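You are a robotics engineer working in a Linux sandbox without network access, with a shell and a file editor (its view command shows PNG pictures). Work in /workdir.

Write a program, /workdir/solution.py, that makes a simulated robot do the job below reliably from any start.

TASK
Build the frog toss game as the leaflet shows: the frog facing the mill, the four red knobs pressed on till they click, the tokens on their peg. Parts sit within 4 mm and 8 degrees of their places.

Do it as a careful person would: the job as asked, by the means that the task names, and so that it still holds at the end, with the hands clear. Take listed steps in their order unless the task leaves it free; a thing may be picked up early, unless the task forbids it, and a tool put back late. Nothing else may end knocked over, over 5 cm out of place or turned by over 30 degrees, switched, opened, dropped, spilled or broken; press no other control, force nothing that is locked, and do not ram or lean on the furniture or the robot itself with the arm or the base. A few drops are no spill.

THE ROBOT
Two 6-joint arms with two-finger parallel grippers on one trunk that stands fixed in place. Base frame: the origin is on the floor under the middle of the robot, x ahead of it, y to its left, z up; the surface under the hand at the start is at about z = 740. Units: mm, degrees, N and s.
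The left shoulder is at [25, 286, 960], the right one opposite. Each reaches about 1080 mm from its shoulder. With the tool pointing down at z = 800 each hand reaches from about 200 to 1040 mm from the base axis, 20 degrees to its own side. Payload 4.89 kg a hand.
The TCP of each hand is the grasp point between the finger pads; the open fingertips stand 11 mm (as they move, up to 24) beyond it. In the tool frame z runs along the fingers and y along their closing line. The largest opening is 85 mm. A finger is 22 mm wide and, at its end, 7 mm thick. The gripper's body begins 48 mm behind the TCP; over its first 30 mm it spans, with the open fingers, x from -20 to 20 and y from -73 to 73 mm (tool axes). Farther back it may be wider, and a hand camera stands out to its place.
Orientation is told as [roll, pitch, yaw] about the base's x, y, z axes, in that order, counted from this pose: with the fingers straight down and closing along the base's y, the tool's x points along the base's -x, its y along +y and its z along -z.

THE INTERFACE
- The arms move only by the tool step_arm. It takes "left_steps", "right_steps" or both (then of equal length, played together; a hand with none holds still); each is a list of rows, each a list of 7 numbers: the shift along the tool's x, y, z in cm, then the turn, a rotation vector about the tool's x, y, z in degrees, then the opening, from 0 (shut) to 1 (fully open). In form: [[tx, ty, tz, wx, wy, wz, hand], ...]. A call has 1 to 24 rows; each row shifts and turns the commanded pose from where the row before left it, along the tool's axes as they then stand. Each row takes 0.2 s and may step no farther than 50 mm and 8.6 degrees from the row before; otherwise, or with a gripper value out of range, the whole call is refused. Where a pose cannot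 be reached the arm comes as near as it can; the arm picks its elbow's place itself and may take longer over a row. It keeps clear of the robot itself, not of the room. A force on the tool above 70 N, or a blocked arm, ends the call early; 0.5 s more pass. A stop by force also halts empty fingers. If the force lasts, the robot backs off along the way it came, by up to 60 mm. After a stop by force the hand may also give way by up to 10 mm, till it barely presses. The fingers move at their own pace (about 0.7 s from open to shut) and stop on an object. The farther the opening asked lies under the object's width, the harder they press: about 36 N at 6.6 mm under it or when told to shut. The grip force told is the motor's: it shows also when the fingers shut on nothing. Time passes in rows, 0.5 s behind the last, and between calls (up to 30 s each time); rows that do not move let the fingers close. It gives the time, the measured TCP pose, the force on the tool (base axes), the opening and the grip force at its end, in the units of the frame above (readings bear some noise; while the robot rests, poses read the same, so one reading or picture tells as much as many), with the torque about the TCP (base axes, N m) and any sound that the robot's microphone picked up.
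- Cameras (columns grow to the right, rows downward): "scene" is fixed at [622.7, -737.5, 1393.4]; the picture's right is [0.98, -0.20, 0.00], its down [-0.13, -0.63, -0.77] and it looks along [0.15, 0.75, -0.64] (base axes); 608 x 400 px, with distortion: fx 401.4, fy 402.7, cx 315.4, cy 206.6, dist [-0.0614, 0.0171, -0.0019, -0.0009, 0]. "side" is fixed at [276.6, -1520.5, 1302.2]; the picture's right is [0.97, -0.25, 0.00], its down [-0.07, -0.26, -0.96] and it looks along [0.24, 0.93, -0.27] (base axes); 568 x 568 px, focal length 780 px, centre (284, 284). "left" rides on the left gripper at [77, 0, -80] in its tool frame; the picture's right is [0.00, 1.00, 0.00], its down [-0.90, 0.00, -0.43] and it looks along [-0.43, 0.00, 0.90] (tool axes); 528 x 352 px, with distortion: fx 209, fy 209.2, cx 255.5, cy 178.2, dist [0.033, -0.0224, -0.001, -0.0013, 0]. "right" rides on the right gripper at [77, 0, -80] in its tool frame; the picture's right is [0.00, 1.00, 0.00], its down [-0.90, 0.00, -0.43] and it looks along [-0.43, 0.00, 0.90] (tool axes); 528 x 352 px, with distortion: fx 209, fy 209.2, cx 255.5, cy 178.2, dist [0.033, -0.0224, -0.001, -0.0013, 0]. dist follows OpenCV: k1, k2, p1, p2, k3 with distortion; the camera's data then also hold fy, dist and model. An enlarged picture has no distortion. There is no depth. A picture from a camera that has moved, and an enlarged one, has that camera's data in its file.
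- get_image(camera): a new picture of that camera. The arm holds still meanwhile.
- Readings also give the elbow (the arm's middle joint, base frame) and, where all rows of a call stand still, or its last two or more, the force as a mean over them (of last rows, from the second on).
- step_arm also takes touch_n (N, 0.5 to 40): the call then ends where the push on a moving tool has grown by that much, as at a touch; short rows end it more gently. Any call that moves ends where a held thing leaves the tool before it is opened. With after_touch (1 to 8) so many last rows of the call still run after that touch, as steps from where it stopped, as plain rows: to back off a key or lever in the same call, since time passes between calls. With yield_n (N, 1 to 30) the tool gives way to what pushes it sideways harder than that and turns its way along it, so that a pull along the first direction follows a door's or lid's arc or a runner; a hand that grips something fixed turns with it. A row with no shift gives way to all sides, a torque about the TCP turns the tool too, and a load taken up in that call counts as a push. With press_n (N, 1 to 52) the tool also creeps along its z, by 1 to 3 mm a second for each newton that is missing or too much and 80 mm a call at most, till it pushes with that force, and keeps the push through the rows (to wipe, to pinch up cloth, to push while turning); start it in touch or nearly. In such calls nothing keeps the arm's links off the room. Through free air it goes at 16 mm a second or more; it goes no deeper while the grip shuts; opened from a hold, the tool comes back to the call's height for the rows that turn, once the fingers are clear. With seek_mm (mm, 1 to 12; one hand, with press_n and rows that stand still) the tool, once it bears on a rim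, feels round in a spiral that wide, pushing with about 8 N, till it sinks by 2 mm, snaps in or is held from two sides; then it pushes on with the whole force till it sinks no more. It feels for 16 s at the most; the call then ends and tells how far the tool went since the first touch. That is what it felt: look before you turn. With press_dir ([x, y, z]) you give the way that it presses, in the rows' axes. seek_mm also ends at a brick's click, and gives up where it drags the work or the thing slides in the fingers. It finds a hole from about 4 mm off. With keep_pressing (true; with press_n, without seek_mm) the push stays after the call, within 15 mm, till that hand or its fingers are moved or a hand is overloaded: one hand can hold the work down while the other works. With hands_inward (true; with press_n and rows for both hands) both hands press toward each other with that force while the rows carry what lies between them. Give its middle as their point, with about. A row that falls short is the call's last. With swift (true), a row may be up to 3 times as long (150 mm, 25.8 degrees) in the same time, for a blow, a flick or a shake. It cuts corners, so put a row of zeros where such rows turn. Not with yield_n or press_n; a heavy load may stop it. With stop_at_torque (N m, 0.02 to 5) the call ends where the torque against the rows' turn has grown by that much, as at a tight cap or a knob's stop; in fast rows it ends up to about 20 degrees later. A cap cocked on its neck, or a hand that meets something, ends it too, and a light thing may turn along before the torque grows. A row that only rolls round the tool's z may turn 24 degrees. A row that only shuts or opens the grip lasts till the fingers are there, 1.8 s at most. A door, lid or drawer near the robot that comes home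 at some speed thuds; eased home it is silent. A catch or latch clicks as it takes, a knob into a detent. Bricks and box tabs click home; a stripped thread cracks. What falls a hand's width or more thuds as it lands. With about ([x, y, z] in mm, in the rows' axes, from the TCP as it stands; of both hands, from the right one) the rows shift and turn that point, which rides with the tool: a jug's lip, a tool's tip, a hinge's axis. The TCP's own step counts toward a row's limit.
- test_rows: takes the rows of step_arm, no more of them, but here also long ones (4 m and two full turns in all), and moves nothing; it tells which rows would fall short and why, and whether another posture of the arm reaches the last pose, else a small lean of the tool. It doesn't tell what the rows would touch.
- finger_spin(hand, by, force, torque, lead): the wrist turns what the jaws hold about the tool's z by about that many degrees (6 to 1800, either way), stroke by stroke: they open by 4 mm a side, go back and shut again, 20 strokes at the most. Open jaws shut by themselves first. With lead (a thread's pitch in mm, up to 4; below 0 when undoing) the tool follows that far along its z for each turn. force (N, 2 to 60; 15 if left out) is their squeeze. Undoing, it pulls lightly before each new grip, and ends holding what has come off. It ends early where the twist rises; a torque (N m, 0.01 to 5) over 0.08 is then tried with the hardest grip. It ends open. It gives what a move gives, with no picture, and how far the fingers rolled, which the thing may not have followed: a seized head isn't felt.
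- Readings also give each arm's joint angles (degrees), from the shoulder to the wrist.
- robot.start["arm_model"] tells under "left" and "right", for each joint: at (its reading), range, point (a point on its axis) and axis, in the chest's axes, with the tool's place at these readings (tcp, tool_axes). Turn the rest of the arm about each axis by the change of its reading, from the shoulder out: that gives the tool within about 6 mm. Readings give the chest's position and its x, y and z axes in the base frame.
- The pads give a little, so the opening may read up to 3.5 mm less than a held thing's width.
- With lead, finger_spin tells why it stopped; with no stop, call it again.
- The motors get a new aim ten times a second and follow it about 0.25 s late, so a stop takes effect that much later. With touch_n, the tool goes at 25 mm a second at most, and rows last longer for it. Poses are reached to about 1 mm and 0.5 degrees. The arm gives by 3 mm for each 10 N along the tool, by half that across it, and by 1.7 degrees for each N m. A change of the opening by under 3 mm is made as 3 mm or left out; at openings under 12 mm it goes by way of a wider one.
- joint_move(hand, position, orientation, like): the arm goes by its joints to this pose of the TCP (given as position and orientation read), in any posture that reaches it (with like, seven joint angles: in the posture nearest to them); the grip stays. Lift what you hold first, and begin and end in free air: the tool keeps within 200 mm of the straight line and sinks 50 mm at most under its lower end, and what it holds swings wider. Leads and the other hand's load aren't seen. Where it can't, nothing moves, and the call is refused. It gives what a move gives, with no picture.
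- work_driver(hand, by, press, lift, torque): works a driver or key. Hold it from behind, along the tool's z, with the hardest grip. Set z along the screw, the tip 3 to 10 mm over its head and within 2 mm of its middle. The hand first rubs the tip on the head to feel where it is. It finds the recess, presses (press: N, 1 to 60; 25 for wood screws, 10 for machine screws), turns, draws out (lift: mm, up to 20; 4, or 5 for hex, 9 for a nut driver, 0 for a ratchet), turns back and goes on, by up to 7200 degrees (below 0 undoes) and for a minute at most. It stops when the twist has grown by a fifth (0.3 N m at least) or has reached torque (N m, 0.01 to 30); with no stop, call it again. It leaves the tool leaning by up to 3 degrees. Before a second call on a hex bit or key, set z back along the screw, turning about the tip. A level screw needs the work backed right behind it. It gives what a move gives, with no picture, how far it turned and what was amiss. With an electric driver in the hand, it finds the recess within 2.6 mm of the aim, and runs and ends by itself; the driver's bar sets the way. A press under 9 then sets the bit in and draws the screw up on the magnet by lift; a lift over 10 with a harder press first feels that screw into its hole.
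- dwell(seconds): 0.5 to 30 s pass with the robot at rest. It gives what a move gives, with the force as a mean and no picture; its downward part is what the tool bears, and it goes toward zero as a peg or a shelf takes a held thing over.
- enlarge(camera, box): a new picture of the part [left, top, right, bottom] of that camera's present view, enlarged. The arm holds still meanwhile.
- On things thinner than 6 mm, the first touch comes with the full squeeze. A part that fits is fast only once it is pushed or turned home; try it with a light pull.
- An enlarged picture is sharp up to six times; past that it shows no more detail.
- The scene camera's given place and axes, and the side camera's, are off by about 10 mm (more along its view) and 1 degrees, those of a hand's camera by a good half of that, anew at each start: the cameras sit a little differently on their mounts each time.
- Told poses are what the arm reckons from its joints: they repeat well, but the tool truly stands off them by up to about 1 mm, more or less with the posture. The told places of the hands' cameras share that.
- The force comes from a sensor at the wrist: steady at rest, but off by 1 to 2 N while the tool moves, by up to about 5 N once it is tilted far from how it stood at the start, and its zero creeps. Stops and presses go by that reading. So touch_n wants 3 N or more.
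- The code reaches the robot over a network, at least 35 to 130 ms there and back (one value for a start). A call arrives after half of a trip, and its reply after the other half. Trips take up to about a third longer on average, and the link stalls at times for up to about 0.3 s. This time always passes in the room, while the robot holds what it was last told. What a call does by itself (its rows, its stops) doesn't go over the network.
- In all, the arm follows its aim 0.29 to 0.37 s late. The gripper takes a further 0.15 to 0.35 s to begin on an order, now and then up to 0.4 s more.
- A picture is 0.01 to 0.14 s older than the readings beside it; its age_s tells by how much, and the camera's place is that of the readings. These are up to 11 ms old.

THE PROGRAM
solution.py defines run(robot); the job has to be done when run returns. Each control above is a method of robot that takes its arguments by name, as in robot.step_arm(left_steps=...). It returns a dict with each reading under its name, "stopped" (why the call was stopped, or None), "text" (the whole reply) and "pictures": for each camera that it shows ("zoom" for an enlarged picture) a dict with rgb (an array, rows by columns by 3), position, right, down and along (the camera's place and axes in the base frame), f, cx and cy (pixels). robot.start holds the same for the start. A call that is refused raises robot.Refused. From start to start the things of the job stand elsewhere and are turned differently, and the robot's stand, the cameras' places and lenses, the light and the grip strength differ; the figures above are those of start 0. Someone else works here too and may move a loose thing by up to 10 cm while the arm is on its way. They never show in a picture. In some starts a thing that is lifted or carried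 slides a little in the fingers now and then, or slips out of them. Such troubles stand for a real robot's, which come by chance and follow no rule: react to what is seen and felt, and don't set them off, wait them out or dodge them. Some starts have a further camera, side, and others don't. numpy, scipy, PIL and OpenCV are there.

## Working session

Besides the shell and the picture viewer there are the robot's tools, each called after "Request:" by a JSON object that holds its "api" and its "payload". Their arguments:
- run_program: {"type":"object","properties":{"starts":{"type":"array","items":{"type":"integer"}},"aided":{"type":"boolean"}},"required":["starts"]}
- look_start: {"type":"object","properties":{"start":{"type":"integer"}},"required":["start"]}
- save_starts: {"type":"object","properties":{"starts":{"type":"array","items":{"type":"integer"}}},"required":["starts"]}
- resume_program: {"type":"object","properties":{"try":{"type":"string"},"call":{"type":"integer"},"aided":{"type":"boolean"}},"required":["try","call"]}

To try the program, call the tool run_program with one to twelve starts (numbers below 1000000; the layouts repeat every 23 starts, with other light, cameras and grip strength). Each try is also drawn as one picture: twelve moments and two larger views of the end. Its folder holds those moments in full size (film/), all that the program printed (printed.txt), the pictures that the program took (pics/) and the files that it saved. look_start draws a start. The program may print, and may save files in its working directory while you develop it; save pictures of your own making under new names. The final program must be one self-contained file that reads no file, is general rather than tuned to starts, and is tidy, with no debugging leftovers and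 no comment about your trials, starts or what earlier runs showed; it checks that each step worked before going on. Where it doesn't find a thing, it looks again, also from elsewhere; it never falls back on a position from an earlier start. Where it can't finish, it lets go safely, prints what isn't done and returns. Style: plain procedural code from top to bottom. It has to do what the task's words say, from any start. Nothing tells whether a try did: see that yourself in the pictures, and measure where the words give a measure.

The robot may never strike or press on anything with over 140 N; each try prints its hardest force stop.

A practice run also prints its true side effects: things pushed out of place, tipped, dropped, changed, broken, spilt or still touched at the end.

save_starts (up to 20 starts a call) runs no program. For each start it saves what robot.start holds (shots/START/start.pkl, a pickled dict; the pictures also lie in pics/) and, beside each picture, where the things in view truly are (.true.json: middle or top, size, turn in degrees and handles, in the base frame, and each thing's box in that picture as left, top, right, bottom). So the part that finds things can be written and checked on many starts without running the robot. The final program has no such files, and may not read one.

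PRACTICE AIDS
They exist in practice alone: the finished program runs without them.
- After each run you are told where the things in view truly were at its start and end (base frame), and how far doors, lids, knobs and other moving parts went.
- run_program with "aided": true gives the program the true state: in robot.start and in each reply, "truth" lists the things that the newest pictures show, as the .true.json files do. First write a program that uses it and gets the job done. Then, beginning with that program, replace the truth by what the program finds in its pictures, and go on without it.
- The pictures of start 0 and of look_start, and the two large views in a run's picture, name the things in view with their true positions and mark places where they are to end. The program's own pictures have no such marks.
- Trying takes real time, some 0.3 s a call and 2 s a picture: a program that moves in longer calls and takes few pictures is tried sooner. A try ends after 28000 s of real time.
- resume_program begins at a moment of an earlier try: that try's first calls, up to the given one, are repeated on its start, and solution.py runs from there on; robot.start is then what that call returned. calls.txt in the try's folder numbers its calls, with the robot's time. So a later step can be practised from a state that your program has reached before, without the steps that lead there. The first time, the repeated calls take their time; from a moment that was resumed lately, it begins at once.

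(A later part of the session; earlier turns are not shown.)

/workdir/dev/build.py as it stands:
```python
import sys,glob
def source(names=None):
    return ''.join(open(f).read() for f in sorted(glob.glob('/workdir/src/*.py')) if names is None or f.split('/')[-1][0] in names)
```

```bash
cd /workdir; ls; ls src dev; wc -l src/*.py; cat solution.py
```

```text
bak
dev
m.png
m2.png
pics
runs
shots
solution.py
src
start0
tab.py
dev:
L6.pkl
L6.pkl.m
L7.pkl
L7.pkl.m
L8.pkl
L8.pkl.m
S13.pkl
S23.pkl
S24.pkl
S25.pkl
S26.pkl
S27.pkl
S28.pkl
S29.pkl
S30.pkl
S31.pkl
S32.pkl
S33.pkl
S34.pkl
S36.pkl
S37.pkl
S38.pkl
S39.pkl
S40.pkl
S42.pkl
S44.pkl
S45.pkl
S48.pkl
S57.pkl
W23.pkl
W24.pkl
W25.pkl
W26.pkl
W27.pkl
W28.pkl
W29.pkl
W30.pkl
W31.pkl
W32.pkl
W33.pkl
W34.pkl
W36.pkl
W37.pkl
W38.pkl
W39.pkl
W40.pkl
W42.pkl
W44.pkl
W45.pkl
W48.pkl
W57.pkl
W60.pkl
W61.pkl
W63.pkl
W64.pkl
W65.pkl
W66.pkl
W67.pkl
W68.pkl
W69.pkl
__pycache__
a.png
all.sh
b.png
ba.py
build.py
c.png
c1.py
c2.py
c3.py
c4.py
c5.py
c6.py
c7.py
c8.py
common.py
d1.py
d2.py
d3.py
d4.py
d5.py
d6.py
d7.py
d8.py
d9.py
f1.py
f2.py
f3.py
harness.py
kin.py
lib0.py
log.sh
m1.py
m2.py
m3.py
metro.py
o1.txt
o2.txt
off.py
p1.py
p2.py
q1.py
q2.py
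q3.py
q4.py
q5.py
q6.py
q7.py
sheet.py
sol_main.py
t1.py
t2.py
t3.py
t4.py
t5.py
tab.py
v.py

src:
a_base.py
b_parts.py
c_arm.py
d_eye.py
e_fit.py
f_find.py
g_plan.py
h_act.py
i_task.py
   184 src/a_base.py
   219 src/b_parts.py
   115 src/c_arm.py
   119 src/d_eye.py
   157 src/e_fit.py
   365 src/f_find.py
   283 src/g_plan.py
   452 src/h_act.py
   157 src/i_task.py
  2051 total
import sys; sys.path.insert(0,'/workdir/dev')
import build as B_; exec(compile(B_.source(),'program','exec')); exec(open('/workdir/dev/harness.py').read())
RESUME=None
```

```bash
cd /workdir; cat src/a_base.py src/b_parts.py
```

```text
"""Builds the frog toss game: finds each part with the hand cameras, turns it upright and sets it in."""
import functools
import itertools
from types import SimpleNamespace

import cv2
import numpy as np
from scipy import ndimage
from scipy.spatial import ConvexHull, cKDTree
from scipy.spatial.transform import Rotation

X, Y, Z = np.eye(3)
BOTH = (-1, 1)
HANDS = ("left", "right")
OTHER = {"left": "right", "right": "left"}
TABLE, TRAY = 740.0, 756.0

world = SimpleNamespace()


class Trouble(Exception):
    """A step did not work out."""


# ---------------------------------------------------------------- poses (4 x 4, mm and degrees)

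def norm(v):
    return np.linalg.norm(v, axis=-1)


def unit(v):
    return np.asarray(v, float) / np.maximum(norm(v), 1e-12)[..., None]


def turn(vector):
    return Rotation.from_rotvec(np.array(vector, float), degrees=True).as_matrix()


def turn_of(R):
    return Rotation.from_matrix(R).as_rotvec(degrees=True)


def pose(place=(0, 0, 0), axes=np.eye(3)):
    place, axes = np.asarray(place, float), np.asarray(axes, float)
    T = np.zeros(np.broadcast_shapes(place.shape[:-1], axes.shape[:-2]) + (4, 4))
    T[..., :3, :3], T[..., :3, 3], T[..., 3, 3] = axes, place, 1
    return T


def spun(degrees, axis=Z):
    return pose(axes=turn(np.multiply.outer(degrees, axis)))


def inv(T):
    return np.linalg.inv(T)


def carry(T, points):
    return np.asarray(points, float) @ np.swapaxes(T[..., :3, :3], -1, -2) + T[..., None, :3, 3]


def point(T, place):
    return T[..., :3, :3] @ np.asarray(place, float) + T[..., :3, 3]


def shifted(T, by):
    return pose(T[..., :3, 3] + by, T[..., :3, :3])


def turned_about(T, vector, centre):
    R = turn(vector)
    return pose(centre + R @ (T[:3, 3] - centre), R @ T[:3, :3])


def angle(a, b):
    return np.degrees(np.arccos(np.clip((unit(a) * unit(b)).sum(-1), -1, 1)))


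def heading(v):
    return np.degrees(np.arctan2(v[1], v[0]))


def turn_onto(a, b):
    """The least turn, as a rotation vector, that brings direction a onto b."""
    return unit(np.cross(a, b) + 1e-9 * np.cross(a, (0.3, 0.5, 0.8))) * angle(a, b)[..., None]


def grid(*values):
    return np.array(list(itertools.product(*map(np.atleast_1d, values))), float)


# ---------------------------------------------------------------- shapes, made of convex solids

def box(x, y, z):
    """Each argument is a range, or a width that lies evenly about zero."""
    return grid(*[s if np.ndim(s) else (-s / 2, s / 2) for s in (x, y, z)])


def circle(radius, z, at=(0, 0), sides=24):
    a = np.arange(sides) * 2 * np.pi / sides
    return np.c_[at[0] + radius * np.cos(a), at[1] + radius * np.sin(a), np.full(sides, float(z))]


def rectangle(width, depth, z, at=(0, 0)):
    return box(width, depth, (z,))[[0, 1, 3, 2]] + (*at, 0)


def lathe(profile, at=(0, 0), sides=24):
    return np.vstack([circle(radius, z, at, sides) for radius, z in profile])


def plate(outline, y):
    """An outline in the x-z plane, drawn out over a thickness in y."""
    return np.array([(x, side * y / 2, z) for x, z in outline for side in BOTH], float)


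def egg(centre, radii, pitch=0.0):
    ball = lathe([(np.sin(a), np.cos(a)) for a in np.radians(np.arange(11.25, 180, 22.5))], sides=16)
    return (ball * radii * 1.013) @ turn(X * pitch).T + centre


def bounded(planes):
    return SimpleNamespace(planes=np.vstack(planes), starts=np.cumsum([0] + [len(p) for p in planes[:-1]]))


def shape(solids, holes=(), step=1.0):
    """Planes and edge samples of convex solids. A hole or a marking is (rim, outward normal of its face)."""
    planes, rough, edges = [], [], []
    few = unit(np.delete(grid(*[(-1, 0, 1)] * 3), 13, 0))
    for corners in solids:
        hull = ConvexHull(corners)
        planes.append(hull.equations[np.unique(hull.equations.round(5) + 0.0, axis=0, return_index=True)[1]])
        rough.append(planes[-1] if len(planes[-1]) < 36 else np.c_[few, -(corners @ few.T).max(0)])
        normals = hull.equations[:, :3]
        for i, k in itertools.product(range(len(normals)), range(3)):
            j = hull.neighbors[i, k]
            if i < j and normals[i] @ normals[j] < 0.99999:
                sharp = normals[i] @ normals[j] < 0.82 and len(planes[-1]) < 90
                edges.append((*corners[np.delete(hull.simplices[i], k)], normals[i], normals[j], (sharp, 0, 0)))
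    for rim, normal in holes:
        edges += [(a, b, normal, normal, (1, 1, 0)) for a, b in zip(rim, np.roll(rim, 1, 0))]
    a, b, n1, n2, flags = np.array(edges).transpose(1, 0, 2)
    count = np.maximum(1, np.round(norm(b - a) / step)).astype(int)
    i = np.repeat(np.arange(len(a)), count)
    at = a[i] + np.concatenate([(np.arange(n) + 0.5) / n for n in count])[:, None] * (b - a)[i]
    model = bounded(planes)
    bare = [distance_to(model, at + 0.15 * n - 0.15 * unit(m - (n * m).sum(1)[:, None] * n)) > 0.05
            for n, m in ((n1[i], n2[i]), (n2[i], n1[i]))]
    keep = bare[0] & bare[1] | (flags[i, 1] > 0)
    model.at, i = at[keep], i[keep]
    model.along, model.n1, model.n2, model.sharp = ((b - a) / count[:, None])[i], n1[i], n2[i], flags[i, 0] > 0
    model.rough, model.solids, model.corners = bounded(rough), solids, np.vstack(solids)
    model.low, model.high = model.corners.min(0), model.corners.max(0)
    model.middle = (model.low + model.high) / 2
    model.radius = norm(model.corners - model.middle).max()
    model.dots = spread(np.vstack([model.corners, model.at]), 110)
    return model


def spread(points, count):
    """So many of the points, as far apart as may be."""
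    chosen, gaps = [], norm(points - points.mean(0))
    for _ in range(count):
        chosen.append(points[gaps.argmax()])
        gaps = np.minimum(gaps if len(chosen) > 1 else np.inf, norm(points - chosen[-1]))
    return np.array(chosen)


def distance_to(model, points):
    """How far points lie outside a shape (negative inside); near corners it tells a little less."""
    parts = [np.maximum.reduceat(some @ model.planes[:, :3].T + model.planes[:, 3], model.starts, axis=1).min(1)
             for some in np.array_split(points, len(points) // 2000 + 1)]
    return np.concatenate(parts)


def hidden_by(model, points, eye, grow):
    """Which points the shape, grown by so much, hides from the eye (all in the shape's frame)."""
    normals, offsets = model.planes[:, :3], model.planes[:, 3] - grow
    here, there = points @ normals.T + offsets, normals @ eye + offsets
    with np.errstate(divide="ignore", invalid="ignore"):
        t = here / (here - there)
    enter = np.maximum.reduceat(np.where(here > 0, np.where(there > 0, 2, t), 0), model.starts, axis=1)
    leave = np.minimum.reduceat(np.where((here <= 0) & (there > 0), t, 1), model.starts, axis=1)
    return (enter < leave).any(1)


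# ---------------------------------------------------------------- the parts (origin at the bottom centre)

CORNERS = grid((-110, 110), (-90, 90))


def cabinet_shape():
    solids = [box(240, 200, (0, 8))]
    for s in BOTH:
        solids += [box(240, (s * 90, s * 100), (8, 50)), box((s * 110, s * 120), 180, (8, 50))]
        for u in BOTH:
            guide = plate([(u * 3.3, 8), (u * 9.3, 8), (u * 9.3, 43), (u * 5.3, 43), (u * 3.3, 40)], 7)
            solids += [guide + (0, s * 86.5, 0), guide[:, [1, 0, 2]] + (s * 106.5, 0, 0),
                       box((s * 100, s * 110), (u * 80, u * 90), (8, 50)),
                       lathe([(4, 50), (4, 71), (3, 73)], (s * 110, u * 90))]
    return shape(solids, step=2)


def divider_shape(length, bridge):
    ends = [plate([(s * length / 2, 2), (s * (length / 2 - 2), 0), (s * 3.35, 0), (s * 3.35, 38), (s * length / 2, 38)], 6)
            for s in BOTH]
    return shape(ends + [box(6.7, 6, bridge)], step=1.5)


def deck_shape():
    solids = [box(240, 200, (0, 12)), box(48, (18, 62), (12, 30)),
              lathe([(11, 12), (11, 16)], (0, -75)), lathe([(4, 16), (4, 44), (3, 46)], (0, -75))]
    rims = [rectangle(50, 40, 12, (0, -24)), rectangle(12.6, 16.8, 30, (0, 40))]
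    rims += [circle(4.4, 12, at) for at in CORNERS]
    for s in BOTH:
        rims += [circle(3.8, 12, (s * 60, 88)), circle(3.3, 12, (s * 55, -6)), circle(3.3, 12, (s * 105, -6)),
                 rectangle(6.6, 10.6, 12, (s * 37, -24)), circle(17.5, 12, (s * 80, -6), 48),
                 circle(20.5, 12, (s * 70, 52), 48), circle(20.5, 12, (s * 58, -66), 48)]
    return shape(solids, [(rim, Z) for rim in rims], step=1.5)


def knob_shape():
    dome = [(9, 12), (9.5, 15.5), (9.3, 17.8), (8.4, 20.5), (6.6, 22.8), (3.9, 24.4), (1, 25)]
    return shape([lathe([(9, 0), (9, 12)]), lathe(dome)], [(circle(4.4, 0), -Z)])


def frog_shape():
    solids = [box(12, 16, (0, 12)), box(40, 38, (12, 15)), egg((0, 4.3, 28), (15.85, 18.5, 13.1), -27.6),
              egg((0, -8.7, 44.8), (15.25, 14.55, 5.1), -33.8), egg((0, -11.7, 33.5), (15.4, 13.75, 4.3), 9.8)]
    for s in BOTH:
        solids += [egg((s * 8, -6.7, 50.25), (3.9, 3.9, 3.9)), egg((s * 14.4, 8.1, 22.15), (6.05, 11.4, 8)),
                   egg((s * 13.8, -11.1, 22.5), (3.2, 3.2, 9.9), -27.7)]
    return shape(solids)


def board_shape():
    top = [(90 * np.cos(a), 61 + 30 * np.sin(a)) for a in np.radians(np.arange(0, 181, 15))]
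    pins = [lathe([(3.5, 0), (3.5, 11)], (s * 60, 0)) for s in BOTH]
    return shape([plate([(-90, 11), (90, 11)] + top, 8)] + pins, step=1.5)


def post_shape():
    cheeks = [plate([(s * 3, 34), (s * 8, 34), (s * 8, 44), (s * 5, 44), (s * 3, 40)], 12)[:, [1, 0, 2]] for s in BOTH]
    return shape([box(6, 10, (0, 11)), box(12, 16, (11, 34))] + cheeks)


def mill_shape():
    rounds = [lathe([(2.5, -46), (2.5, 46)])] + [lathe([(5, s * 26.5), (5, s * 29.5)]) for s in BOTH]
    return shape([r[:, [2, 0, 1]] for r in rounds] + [carry(spun(s * 45, X), box(42, 36, 2.7)) for s in BOTH])


def arch(radii, degrees):
    return [(r * np.cos(a), 27 + r * np.sin(a)) for r in radii for a in np.radians(degrees)]


def bridge_shape():
    solids = [plate(arch((21, 29), (a, a + 22.5)), 14) for a in np.arange(0, 180, 22.5)]
    for s in BOTH:
        solids += [box((s * 21, s * 29), 14, (11, 27)), lathe([(3, 0), (3, 11)], (s * 25, 0))]
    return shape(solids)


def token_shape():
    return shape([lathe([(16, 0), (16, 7)], sides=32)], [(circle(5.3, 7), Z), (circle(5.3, 0), -Z)])


def tray_shape():
    pegs = [lathe(profile, (x, -262), 12) for x in (-75, 0, 75) for profile in ([(9, 16), (9, 26)], [(4, 26), (4, 36)])]
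    rims = [circle(3.3, 16, (x, -70)) for x in (-113, -63, 63, 113)] + [rectangle(12.6, 16.6, 16, (0, -70))]
    rims += [rectangle(6.6, 10.6, 16, (x, -140)) for x in (-110, -60)]
    return shape([box(270, (-290, 30), (0, 16))] + pegs, [(rim, Z) for rim in rims], step=2)


def rack_shape():
    blocks = [box((s * 52, s * 68), y, (8, 22)) for s in BOTH for y in ((-36, -25.5), 37, (25.5, 36))]
    return shape([box(140, 76, (0, 8))] + blocks, step=2)


def leaflet_shape():
    return shape([carry(spun(-30, X), box(420, (0, 2), (0, 297))) + Z * 4.7, box(416, (6, 170), (0, 3))], step=3)


SHAPES = {"cabinet": cabinet_shape(), "long divider": divider_shape(219, (0, 18.5)), "short divider": divider_shape(179, (19.5, 38)),
          "deck": deck_shape(), "knob": knob_shape(), "frog": frog_shape(), "back board": board_shape(), "post": post_shape(),
          "mill": mill_shape(), "bridge": bridge_shape(), "token": token_shape(),
          "tray": tray_shape(), "rack": rack_shape(), "leaflet": leaflet_shape()}


HOLDS = {"tray": [("back board", (0, 0, 5))] + [("token", (x, -262, 26)) for x in (-75, 0, 75)],
         "full rack": [("long divider", (0, 22, 8)), ("short divider", (0, -22, 8))]}
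SHAPES["full rack"] = shape(SHAPES["rack"].solids + [solid + place for kind, place in HOLDS["full rack"] for solid in SHAPES[kind].solids],
                            step=2)
COLOURS = {"deck": "cream", "back board": "green", "frog": "brass", "token": "brass", "mill": "red", "knob": "red",
           "bridge": "blue", "post": "black"}
DIVIDERS, SMALL = ("long divider", "short divider"), ("knob", "frog", "post", "mill", "bridge", "token")
COUNTS = {"cabinet": 1, "long divider": 1, "short divider": 1, "deck": 1, "back board": 1, "token": 3, "frog": 1, "mill": 1,
          "knob": 4, "bridge": 2, "post": 2}
HALF_TURN, ANY_TURN = spun(np.array([0, 180])), spun(np.arange(0, 360, 15))
SYMMETRIES = {"knob": ANY_TURN, "token": np.vstack([ANY_TURN, pose(Z * 7) @ spun(180, X) @ ANY_TURN]),
              "mill": (HALF_TURN[:, None] @ spun(np.arange(0, 360, 90), X)).reshape(-1, 4, 4),
              "frog": HALF_TURN[:1], "back board": HALF_TURN[:1], "deck": HALF_TURN[:1],
              "post": HALF_TURN, "bridge": HALF_TURN, "long divider": HALF_TURN, "short divider": HALF_TURN}
SEATS = {"long divider": [pose((0, 0, 8))], "short divider": [pose((0, 0, 8)) @ spun(90)], "deck": pose((0, 0, 50)) @ HALF_TURN,
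         "knob": [pose((x, y, 12)) for x, y in CORNERS], "frog": [pose((0, 40, 18))], "back board": [pose((0, 88, 1))],
         "post": [pose((x, -24, 1)) for x in (-37, 37)], "mill": [pose((0, -24, 37.5))],
         "bridge": [pose((x, -6, 1)) for x in (-80, 80)], "token": [pose((0, -75, z)) for z in (16, 23, 30)]}
NEEDS = {kind: ("cabinet", "deck") for kind in SEATS} | {
    "long divider": ("cabinet",), "short divider": ("cabinet", "long divider"), "deck": ("cabinet", *DIVIDERS),
    "mill": ("cabinet", "deck", "post")}


@functools.cache
def bulk(kind):
    """Points scattered in and around a part, and how far outside it each lies."""
    model = SHAPES[kind]
    points = np.random.default_rng(0).uniform(model.low - 6, model.high + 6, (40000, 3))
    return points, distance_to(model.rough, points)


@functools.cache
def resting_poses(kind):
    """The ways in which a part can rest on a level surface at height zero, with its centre of mass over the origin."""
    points, depth = bulk(kind)
    centre, faces = points[depth < 0].mean(0), ConvexHull(SHAPES[kind].corners).equations
    heights = -(faces @ (*centre, 1))
    downs, poses = [], []
    for down, height in sorted(zip(faces[:, :3], heights), key=lambda face: face[1]):
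        balanced = (faces @ (*(centre + height * down), 1)).max() < 0.01
        if balanced and all(angle(SYMMETRIES[kind][:, :3, :3] @ down, other).min() > 10 for other in downs):
            downs.append(down)
            poses.append(pose(Z * height, turn(turn_onto(down, -Z))) @ pose(-centre))
    return np.array(poses)


def new_thing(kind, T):
    return SimpleNamespace(name=object(), kind=kind, model=SHAPES[kind], T=T, merit=1.0, placed=False, finished=False, tries=0)


# ---------------------------------------------------------------- what is known of the things

def all_of(kind):
    return [thing for thing in world.things if thing.kind == kind]


def missing(kind):
    return COUNTS[kind] - len(all_of(kind))


def placed(kind):
    return [part for part in all_of(kind) if part.placed]


def loose(*kinds):
    return [part for part in world.things if part.kind in kinds and not part.placed]


def obstacles(*but):
    return [thing for thing in world.things if all(thing is not other for other in but)]


def done(kind):
    return sum(part.finished for part in placed(kind)) == COUNTS[kind]


def ready(kind):
    """Whether all that a kind of part goes onto is there."""
    return all(all_of(need) if need == "cabinet" else done(need) for need in NEEDS[kind])


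def base_of(kind):
    return all_of("cabinet" if kind in (*DIVIDERS, "deck") else "deck")[0]


def apartness(kind, A, B):
    """How far a part's surface in one pose stands off from that in another."""
    return np.sort(distance_to(SHAPES[kind].rough, carry(inv(A) @ B, SHAPES[kind].dots)))[-4]


def free_seats(kind):
    """The places that wait for parts of a kind. The deck turns its back to the side on which the back board waits."""
    cabinet = all_of("cabinet")[0].T
    deck = placed("deck")[0].T if placed("deck") else min(cabinet @ SEATS["deck"], key=lambda T: T[1, 1])
    if kind == "deck":
        return [deck]
    frame = cabinet if kind in DIVIDERS else deck
    return [frame @ seat for seat in SEATS[kind] if all(apartness(kind, part.seat, seat) > 3 for part in placed(kind))]


def seat_poses(kind):
    """All poses in which the next part of a kind would sit in a place of its own."""
    return np.vstack([seat @ SYMMETRIES[kind] for seat in free_seats(kind)[:1 if kind == "token" else None]])


def carry_along():
    """Keeps held parts with their hands, and set parts with the game."""
    for hand, part in world.held.items():
        if part:
            part.T = tool(hand) @ part.grip
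    for deck in placed("deck"):
        all_of("cabinet")[0].T = deck.T @ inv(deck.seat)
    for part in world.things:
        if part.placed:
            part.T = base_of(part.kind).T @ part.seat
```

```bash
cd /workdir; cat src/c_arm.py src/d_eye.py src/e_fit.py
```

```text
# ---------------------------------------------------------------- the arms

MIRROR = {"left": np.array([1.0, 1, 1]), "right": np.array([1.0, -1, 1])}
SHOULDER = np.array([60.0, 420.0, 960.0])
UPPER_ARM, FOREARM, SIDEWAYS, WRIST, HAND = 425.0, 392.1, 134.0, 100.0, 242.1
CAMERA = pose((77, 0, -80), np.array([(0, 1, 0), (-0.9026, 0, -0.4304), (-0.4304, 0, 0.9026)]).T)


def wrist_axes(swing, lean):
    """Directions out along the arm's plane, across it, and along the middle wrist joint."""
    out = np.stack([np.cos(swing), np.sin(swing), 0 * swing], -1)
    return out, np.cross(Z, out), out * np.cos(lean)[..., None] + Z * np.sin(lean)[..., None]


def posture(hand, T):
    """How the arm stands for tool poses: the angles that set the tool's axes, its joints, and what it has to spare."""
    z, x = T[..., :3, 2] * MIRROR[hand], T[..., :3, 0] * MIRROR[hand]
    w = T[..., :3, 3] * MIRROR[hand] - HAND * z - SHOULDER
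    swing = np.arctan2(w[..., 1], w[..., 0]) + np.arcsin(SIDEWAYS / np.maximum(norm(w[..., :2]), SIDEWAYS))
    lean = np.arctan2(z[..., 0] * np.cos(swing) + z[..., 1] * np.sin(swing), -z[..., 2])
    out, across, e = wrist_axes(swing, lean)
    side = np.arcsin(np.clip((z * across).sum(-1), -1, 1))
    roll = np.arctan2(-(x * np.cross(e, z)).sum(-1), -(x * e).sum(-1))
    end = w - WRIST * e + SIDEWAYS * across
    bend = np.arccos(np.clip((norm(end) ** 2 - UPPER_ARM ** 2 - FOREARM ** 2) / (2 * UPPER_ARM * FOREARM), -1, 1))
    rise = np.arctan2((end * out).sum(-1), end[..., 2]) - np.arctan2(FOREARM * np.sin(bend), UPPER_ARM + FOREARM * np.cos(bend))
    elbow = UPPER_ARM * (out * np.sin(rise)[..., None] + Z * np.cos(rise)[..., None])
    joints = np.stack([0 * w, elbow, end, w - WRIST * e, w], -2)
    limits = [814 - norm(end), norm(end) - 300, 172 - np.degrees(abs(roll)), 68 - np.degrees(abs(side)),
              85 - np.degrees(abs(lean)), 265 - np.degrees(rise + bend + lean)]
    return SimpleNamespace(angles=np.stack([swing, lean, side, roll], -1), joints=(joints + SHOULDER) * MIRROR[hand],
                           spare=np.min(limits, 0))


def tool_axes(hand, angles):
    swing, lean, side, roll = np.moveaxis(angles, -1, 0)
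    out, across, e = wrist_axes(swing, lean)
    z = np.cross(across, e) * np.cos(side)[..., None] + across * np.sin(side)[..., None]
    x = -e * np.cos(roll)[..., None] - np.cross(e, z) * np.sin(roll)[..., None]
    x, z = x * MIRROR[hand], z * MIRROR[hand]
    return np.stack([x, np.cross(z, x), z], -1)


def fingertip(gap):
    """How far the fingertips stand beyond the TCP."""
    return 24 - 57.15 + np.sqrt(57.15 ** 2 - (gap / 2 - 6.2) ** 2)


def gripper_balls(gap):
    """Balls (x, y, z, radius) that cover the gripper, in its own frame."""
    y, z = gap / 2, fingertip(gap)
    knuckle = np.array([np.interp(gap, (0, 38, 85), v) for v in ((56, 62, 63), (-66, -77, -90))])
    finger = [grid((-6.8, 0, 6.8), (y + 2, y + 5), z - 2, 2), grid((-9, -3, 3, 9), (y + 2, y + 5), z - 5, 2),
              grid((-7.5, 0, 7.5), y + 3.5, z - np.array([10, 16, 23, 30]), 3.6),
              grid((-7.5, 0, 7.5), y + 9.5, z - np.array([10.5, 18, 28, 38]), 4),
              grid((-11, 0, 11), y + 25, z - 49, 8), grid((-11, 0, 11), y + 10, z - 46, 8),
              grid((-10, 10), (y + 25 + knuckle[0]) / 2, (z - 49 + knuckle[1]) / 2, 10), grid((-10, 10), *knuckle, 11),
              grid((-11, 11), y / 2 + 12, z / 2 - 50, 9), grid((-10, 10), (0, 17), -58, 12), grid(0, 22, -80, 25)]
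    body = [(0, 0, -120, 48), (-44, 0, -97, 19), (-44, 0, -116, 19), (81, 0, -100, 27), (52, 0, -114, 18)]
    return np.vstack(finger + [f * (1, -1, 1, 1) for f in finger] + [body])


def arm_balls(hand, T, gap):
    """Centres and radii of balls that cover the arm and its gripper."""
    shoulder, elbow, end, wrist1, wrist2 = np.moveaxis(posture(hand, T).joints, -2, 0)
    links = [(shoulder, elbow, (0.6, 1.0), 150), (elbow, end, (0.3, 0.5, 0.7, 0.85, 1.05), 66), (end, wrist1, (0.5, 1, 1.2), 62),
             (wrist1, wrist2, (0.5, 1, 1.15), 62), (wrist2, T[..., :3, 3], (-0.1, 0.17, 0.33), 56)]
    centres = np.stack([a + s * (b - a) for a, b, shares, _ in links for s in shares], -2)
    radii = [radius for *_, shares, radius in links for _ in shares]
    gripper = gripper_balls(gap)
    return np.concatenate([centres, carry(T, gripper[:, :3])], -2), np.r_[radii, gripper[:, 3]]


def tool(hand):
    axes = Rotation.from_euler("xyz", world.now[hand + "_orientation"], degrees=True).as_matrix()
    return pose(world.now[hand + "_position"], axes * (-1, 1, -1))


def finger_gap(hand):
    return world.now[hand + "_finger_gap"]


def robot_balls():
    return [np.concatenate(part) for part in zip(*[arm_balls(hand, tool(hand), finger_gap(hand)) for hand in HANDS])]


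def sweep(hand, A, B, fine=1):
    """Tool poses from A to B, a row apart: the TCP goes straight while the wrist's joints turn evenly."""
    a, b = posture(hand, A).angles, posture(hand, B).angles
    axes = tool_axes(hand, np.linspace(a, b, 21))
    turning = 20 * norm(turn_of(axes[1:] @ axes[:-1].transpose(0, 2, 1))).max()
    count = fine * int(max(norm(B[:3, 3] - A[:3, 3]) / 45, turning / 7.5) + 1)
    return pose(np.linspace(A[:3, 3], B[:3, 3], count + 1), tool_axes(hand, np.linspace(a, b, count + 1)))[1:]


def follow(hand, path, **options):
    """Moves the tool through poses and lets it come to rest. Tells why it was stopped, if it was."""
    steps = inv(np.array([world.aim[hand], *path[:-1]])) @ np.array(path)
    rows = np.vstack([np.c_[steps[:, :3, 3] / 10, turn_of(steps[:, :3, :3])], np.zeros((2, 6))])
    rows = np.c_[rows, np.full(len(rows), world.opening[hand] / 85)].tolist()
    for first in range(0, len(rows), 24):
        world.now = world.robot.step_arm(**{hand + "_steps": rows[first:first + 24]}, **options)
        if world.now["stopped"]:
            break
    shift, twist = tool(hand)[:3, 3] - path[-1][:3, 3], turn_of(tool(hand)[:3, :3] @ path[-1][:3, :3].T)
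    arrived = not world.now["stopped"] and norm(shift) < 1.3 and norm(twist) < 0.7
    world.aim[hand] = pose(path[-1][:3, 3] + shift / 6, turn(twist / 6) @ path[-1][:3, :3]) if arrived else tool(hand)
    return world.now["stopped"]


def set_fingers(hand, gap):
    world.opening[hand] = float(np.clip(gap, 0, 85))
    follow(hand, [world.aim[hand]])


# ---------------------------------------------------------------- pictures

LENS = SimpleNamespace(f=209.0, centre=np.array([255.5, 178.2]), size=np.array([528, 352]))


def enlarge(hand, middle, zoom):
    """An enlarged picture about a pixel of the hand camera's view."""
    size = np.ceil(LENS.size / zoom)
    corner = np.clip(middle - size / 2, 0, LENS.size - size).round()
    told = world.robot.enlarge(camera=hand, box=[int(v) for v in (*corner, *(corner + size))])["pictures"]["zoom"]
    axes = Rotation.from_matrix(np.c_[told["right"], told["down"], told["along"]] @ CAMERA[:3, :3].T).as_matrix()
    T = pose(world.now[hand + "_position"], axes)
    return SimpleNamespace(rgb=cv2.GaussianBlur(told["rgb"], (0, 0), 0.7), f=told["f"], hand=hand, tool=T, masks={},
                           centre=np.array([told["cx"], told["cy"]]) - 0.5, eye=T @ world.mount[hand], balls=robot_balls())


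def project(picture, points):
    seen = (points - picture.eye[:3, 3]) @ picture.eye[:3, :3]
    return seen[..., :2] / np.maximum(seen[..., 2:], 1) * picture.f + picture.centre


def station(target, azimuth, tilt, distance, roll=0.0):
    """The tool pose that has a target in the clear part of the camera's view, seen along an azimuth."""
    view = turn(Z * azimuth) @ turn(Y * -tilt)
    axes = view @ turn(Z * roll) @ turn(Y * 10) * (-1, 1, -1)
    return pose(target + view @ Z * distance - axes @ CAMERA[:3, 3], axes)


def sample(image, pixels, border=cv2.BORDER_CONSTANT):
    """Values of an image at pixel places of any shape."""
    flat = np.asarray(pixels, np.float32).reshape(-1, 2)
    padded = np.pad(flat, ((0, -len(flat) % 256 + 256), (0, 0))).reshape(-1, 256, 2)
    values = cv2.remap(image, padded, None, cv2.INTER_LINEAR, borderMode=border)
    return values.reshape(-1, *image.shape[2:])[:len(flat)].reshape(*pixels.shape[:-1], *image.shape[2:])


def stations_of(pictures):
    """The pictures, grouped by the place that they were taken from."""
    groups = {}
    for picture in pictures:
        groups.setdefault((picture.hand, *picture.tool[:3, 3]), []).append(picture)
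    return list(groups.values())


# ---------------------------------------------------------------- how a camera sits on its hand

def grain_features(pictures):
    """Features of the wood's grain from one station: places on the table, descriptors, and rays in the camera."""
    step, low, size = 0.8, np.array([450.0, pictures[0].tool[1, 3] - 560]), (900, 1400)
    top, wood = np.full(size[::-1], 128, np.uint8), np.zeros(size[::-1], np.uint8)
    for picture in pictures:
        rgb = picture.rgb.astype(np.float32) + 4
        grey = np.log(rgb.sum(2))
        grey = np.clip(128 + 500 * (grey - cv2.GaussianBlur(grey, (0, 0), 9)), 0, 255).astype(np.uint8)
        plane = np.c_[X * step, Y * step, (*low, TABLE) - picture.eye[:3, 3]]
        warp = np.c_[X * picture.f, Y * picture.f, (*picture.centre, 1)] @ picture.eye[:3, :3].T @ plane
        for source, target in ((grey, top), (np.uint8(rgb[..., 0] > 1.3 * rgb[..., 2]), wood)):
            cv2.warpPerspective(source, warp, size, target, cv2.WARP_INVERSE_MAP | cv2.INTER_LINEAR, cv2.BORDER_TRANSPARENT)
    sift = cv2.SIFT_create(4000, contrastThreshold=0.012, enable_precise_upscale=True)
    upright = {key.pt: cv2.KeyPoint(*key.pt, key.size, 0, 0, key.octave) for key in sift.detect(top, cv2.erode(wood, np.ones((9, 9))))}
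    keys, descriptors = sift.compute(top, list(upright.values()))
    places = low + step * np.array([key.pt for key in keys])
    return places, descriptors, unit(carry(inv(pictures[0].eye), np.c_[places, np.full(len(places), TABLE)]))


def matching_rays(a, b):
    """Pairs of rays to the same features from two stations. A match counts if those around it agree."""
    near = np.zeros((len(a[0]), len(b[0])), np.uint8)
    close = cKDTree(a[0]).sparse_distance_matrix(cKDTree(b[0]), 35, output_type="ndarray")
    near[close["i"], close["j"]] = 1
    pairs = np.array([(p[0].queryIdx, p[0].trainIdx) for p in cv2.BFMatcher().knnMatch(a[1], b[1], 2, near)
                      if len(p) == 2 and p[0].distance < min(0.85 * p[1].distance, 280)], int).reshape(-1, 2)
    motion = np.c_[a[0][pairs[:, 0]] / 50, b[0][pairs[:, 1]] - a[0][pairs[:, 0]]]
    pairs = pairs[cKDTree(motion).query_ball_point(motion, 1.2, return_length=True) > 3]
    pairs = pairs[::len(pairs) // 80 + 1]
    return np.c_[a[2][pairs[:, 0]], b[2][pairs[:, 1]]]


def calibrate(pictures):
    """Corrects the cameras' mounts so that rays to matching features meet, and do so on the table, deck or tray."""
    stations = stations_of(pictures)
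    features = [grain_features(group) for group in stations]
    matches = np.array([(i, j, *rays) for (i, a), (j, b) in itertools.combinations(enumerate(features), 2)
                        for rays in matching_rays(a, b)]).reshape(-1, 8)
    ends = matches[:, :2].astype(int).T
    tools = np.array([group[0].tool for group in stations])
    hands = np.array([HANDS.index(group[0].hand) for group in stations])
    if np.bincount(hands[ends.ravel()], minlength=2).min() < 100:
        raise Trouble("too little grain is in view to check the cameras")
    levels = np.array([TABLE, TABLE + 12, TRAY])

    def cameras(x):
        moves = pose(x.reshape(-1, 6)[:, :3], turn(x.reshape(-1, 6)[:, 3:]))
        mounts, arms, own = CAMERA @ moves[:2], moves[2:4], moves[4:]
        return mounts, shifted(tools @ own @ mounts[hands], arms[hands, :3, 3])

    def misses(x):
        eyes = cameras(x)[1]
        a, b = (np.einsum("nij,nj->ni", eyes[k, :3, :3], ray) for k, ray in zip(ends, (matches[:, 2:5], matches[:, 5:])))
        start, across = eyes[ends[0], :3, 3], np.cross(a, b)
        base = eyes[ends[1], :3, 3] - start
        height = start[:, 2] + a[:, 2] * (np.cross(base, b) * across).sum(1) / norm(across) ** 2
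        level = levels[abs(height[:, None] - levels).argmin(1)]
        return np.array([(base * unit(across)).sum(1), (height - level) * norm(across) / 2])

    spreads = np.repeat([(8, 0.6)] * 2 + [(0.5, 1)] * 2 + [(0.35, 0.035)] * len(stations), 3)
    x = np.zeros(len(spreads))
    for scale in (16, 8, 4, 2, 1, 0.7, 0.5, 0.4, 0.4):
        now = misses(x)
        weights = (np.cumprod(1 / (1 + (now / scale) ** 2), 0) * [[1], [scale < 1]]).ravel() / 0.6
        slopes = np.array([(misses(x + 1e-5 * e) - now).ravel() / 1e-5 for e in np.eye(len(x))]).T.clip(-50, 50) * weights[:, None]
        x -= np.linalg.solve(slopes.T @ slopes + np.diag(spreads ** -2), slopes.T @ (now.ravel() * weights) + x / spreads ** 2)
    mounts, eyes = cameras(x)
    world.mount = dict(zip(HANDS, mounts))
    for group, eye in zip(stations, eyes):
        for picture in group:
            picture.eye = eye


# ---------------------------------------------------------------- fitting shapes to the edges in pictures

LOOSE, RESTING = (np.eye(3), (4, 4, 2, 4, 4, 12)), (np.eye(3), (2, 2, 0.5, 1, 1, 4))
SEATED, STANDING = (np.eye(3), (1, 1, 0.4, 0.5, 0.5, 1)), (np.eye(3), (8, 8, 0.01, 0.005, 0.005, 5))


def in_frame(picture, points, border=4):
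    pixels = project(picture, points)
    return ((pixels > border) & (pixels < np.array(picture.rgb.shape[1::-1]) - border)).all(-1)


def passing(eye, points, centres):
    """How near the sight lines to points pass each of the centres."""
    ahead = unit(points - eye) @ (centres - eye).T
    along = np.clip(ahead, 0, norm(points - eye)[:, None])
    return np.sqrt(abs(norm(centres - eye) ** 2 - 2 * along * ahead + along ** 2))


def middle_of(thing):
    return point(thing.T, thing.model.middle)


def dots_of(thing):
    return carry(thing.T, thing.model.dots)


def unhidden(eye, points, things, balls):
    """Which points neither the things nor the robot's balls hide from the eye."""
    centres, radii = balls
    apart = norm(centres - eye) > radii
    free = (passing(eye, points, centres[apart]) > radii[apart]).all(1)
    near = passing(eye, points, np.reshape([middle_of(thing) for thing in things], (-1, 3)))
    for thing, gaps in zip(things, near.T):
        some = free & (gaps < thing.model.radius)
        if some.any():
            back = inv(thing.T)
            free[some] = ~hidden_by(thing.model.rough, carry(back, points[some]), point(back, eye), -0.3)
    return free


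def outline(thing, picture):
    """The points of a thing's edges that show in a picture, and the stretch of edge that each stands for."""
    model, eye = thing.model, picture.eye[:3, 3]
    own_eye = point(inv(thing.T), eye)
    front = [((own_eye - model.at) * normals).sum(1) > 0 for normals in (model.n1, model.n2)]
    i = np.flatnonzero((front[0] != front[1]) | model.sharp & front[0])
    i = i[in_frame(picture, carry(thing.T, model.at[i]))]
    stride = len(i) // 330 + 1
    i = i[::stride]
    i = i[~hidden_by(model, model.at[i], own_eye, -0.05)]
    i = i[unhidden(eye, carry(thing.T, model.at[i]), [other for other in world.things if other is not thing], picture.balls)]
    return carry(thing.T, model.at[i]), stride * model.along[i] @ thing.T[:3, :3].T


def nearest_edges(picture, pixels, normals, reach):
    """How far along their normals the likeliest edges lie from pixels, and how clear they are (0 to 1)."""
    steps = np.arange(-reach - 2, reach + 3)
    lines = pixels[:, None] + steps[:, None] * normals[:, None]
    sideways = 1.4 * normals[:, None, ::-1] * (1, -1)
    rgb = sample(picture.rgb, np.array([lines - sideways, lines, lines + sideways]), cv2.BORDER_REPLICATE).mean(0, dtype=np.float32)
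    tones = rgb @ np.float32([(1 / 3, 1.5, 0), (1 / 3, -1.5, -1.5), (1 / 3, 0, 1.5)])
    slope = norm(tones[:, 2:] - tones[:, :-2])
    level = (tones[:, 4:, 0] + tones[:, :-4, 0]) / 2 + 25
    before, here, after = slope[:, :-2] / level, slope[:, 1:-1] / level, slope[:, 2:] / level
    merit = np.sqrt(here) * (here >= before) * (here > after) * np.exp(-1.4 * (steps[2:-2] / reach) ** 2)
    best = np.arange(len(pixels)), merit.argmax(1)
    offsets = steps[2:-2][best[1]] + (before - after)[best] / np.minimum(2 * (before - 2 * here + after)[best], -1e-6)
    return offsets.clip(-reach - 1, reach + 1), np.minimum(here[best] / 0.15, 1) * (merit[best] > 0)


def crowding(picture, points, stretches):
    """How many pixels beside each edge point the next edge of the same thing runs."""
    pixels = project(picture, points).astype(np.float32)
    tangents = 10 * (project(picture, points + stretches / 10) - pixels).astype(np.float32)
    along, across = unit(tangents), unit(tangents)[:, ::-1] * (1, -1)
    ahead, aside = (abs(v @ pixels.T - (v * pixels).sum(1)[:, None]) for v in (along, across))
    beside = (ahead < 0.7 * norm(tangents)[:, None]) & (aside > 0.4) & (abs(along @ along.T) > 0.9)
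    return np.where(beside, aside, np.inf).min(1, initial=np.inf)


def edge_terms(picture, points, stretches, crowded, reach):
    """For edge points: pixels to the edge found, its clearness, its variance, its length in mm, and pixels per mm of motion."""
    pixels, axes = project(picture, points), picture.eye[:3, :3]
    tangents = 10 * (project(picture, points + stretches / 10) - pixels)
    normals = unit(tangents)[:, ::-1] * (1, -1)
    scale = picture.f / ((points - picture.eye[:3, 3]) @ axes[:, 2])
    slopes = scale[:, None] * np.c_[normals, -(normals * (pixels - picture.centre)).sum(1) / picture.f] @ axes.T
    reach = int(np.clip(reach * scale.mean(), 3, 45))
    variances = 0.25 + (0.12 * scale) ** 2 + np.where(crowded < 1.3 * reach + 1, crowded, 0) ** 2 / 2
    return np.c_[*nearest_edges(picture, pixels, normals, reach), variances, norm(tangents) / scale, slopes]


def fit(things, spreads, pictures, reach=4.0):
    """Moves things so that their edges fall on those in the pictures. Tells what share of each one's edges is found.

    A spread says how far a thing may be off: (axes, mm along them and degrees about them). Each station may be a little off too.
    """
    stations = stations_of(pictures)
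    size = 6 * (len(things) + len(stations))
    prior = np.diag(np.tile(np.repeat((0.6, 0.08), 3) ** -2, size // 6))
    for k, (axes, sigmas) in enumerate(spreads):
        both = np.kron(np.eye(2), axes)
        prior[6 * k:6 * k + 6, 6 * k:6 * k + 6] = both / np.square(sigmas) @ both.T
    x, starts, centres = np.zeros(size), [thing.T for thing in things], [middle_of(thing) for thing in things]
    seen, found = {}, np.zeros(len(things))
    for stage, span in enumerate(np.geomspace(reach, 0.6, 5)):
        tables = [np.zeros((0, 6 + size))]
        for (k, thing), (s, group) in itertools.product(enumerate(things), enumerate(stations, len(things))):
            eye = group[0].eye
            moved = shifted(turned_about(eye, x[6 * s + 3:6 * s + 6], eye[:3, 3]), x[6 * s:6 * s + 3])
            terms = [np.zeros((0, 10))]
            for picture in group:
                if stage % 2 == 0:
                    edges = outline(thing, picture)
                    seen[k, id(picture)] = inv(thing.T), *edges, crowding(picture, *edges)
                back, points, stretches, crowded = seen[k, id(picture)]
                if len(points) > 4:
                    points, view = carry(thing.T @ back, points), SimpleNamespace(**{**vars(picture), "eye": moved})
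                    terms.append(np.c_[edge_terms(view, points, stretches, crowded, span), points])
            terms, slopes, points = np.split(np.vstack(terms), (4, 7), 1)
            rows = np.zeros((len(points), size))
            rows[:, 6 * k:6 * k + 6] = np.c_[slopes, np.radians(np.cross(points - centres[k], slopes))]
            rows[:, 6 * s:6 * s + 6] = -np.c_[slopes, np.radians(np.cross(points - eye[:3, 3], slopes))]
            terms[:, 3] /= max(2.5, terms[:, 3].sum() / 100)
            tables.append(np.c_[np.full(len(points), k), terms, norm(slopes), rows])
        table = np.vstack(tables)
        (owner, offsets, clearness, variances, weights, scale), rows = table[:, :6].T, table[:, 6:]
        step = np.zeros(size)
        for share in (0.6, 0.4, 0.3, 0.25):
            agree = 1 / (1 + ((offsets - rows @ step) / np.maximum(share * span * scale, 0.8)) ** 2) ** 2
            weighted = rows.T * (weights * clearness * agree / variances)
            step = np.linalg.solve(weighted @ rows + prior, weighted @ offsets - prior @ x)
        x += step
        for thing, start, centre, move in zip(things, starts, centres, x.reshape(-1, 6)):
            thing.T = shifted(turned_about(start, move[3:], centre), move[:3])
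        hits = np.minimum(2 * clearness, 1) * (abs(offsets - rows @ step) < np.maximum(0.3 * scale, 0.8))
        found = np.array([(weights * hits)[owner == k].sum() / (weights[owner == k].sum() + 3) for k in range(len(things))])
    return found


def best_fit(things, spreads, pictures, starts, reaches, enough):
    """Fits things with the first of them set off from one pose after another, till enough of its edges are found."""
    others, results = [thing.T for thing in things[1:]], []
    for start in starts:
        for thing, T in zip(things, [start, *others]):
            thing.T = T
        for reach in reaches:
            found = fit(things, spreads, pictures, reach)
        results.append((found[0] - 0.03 * bool(results), found, [thing.T for thing in things]))
        if results[-1][0] > enough:
            break
    _, found, poses = max(results, key=lambda result: result[0])
    for thing, T in zip(things, poses):
        thing.T = T
    return found
```

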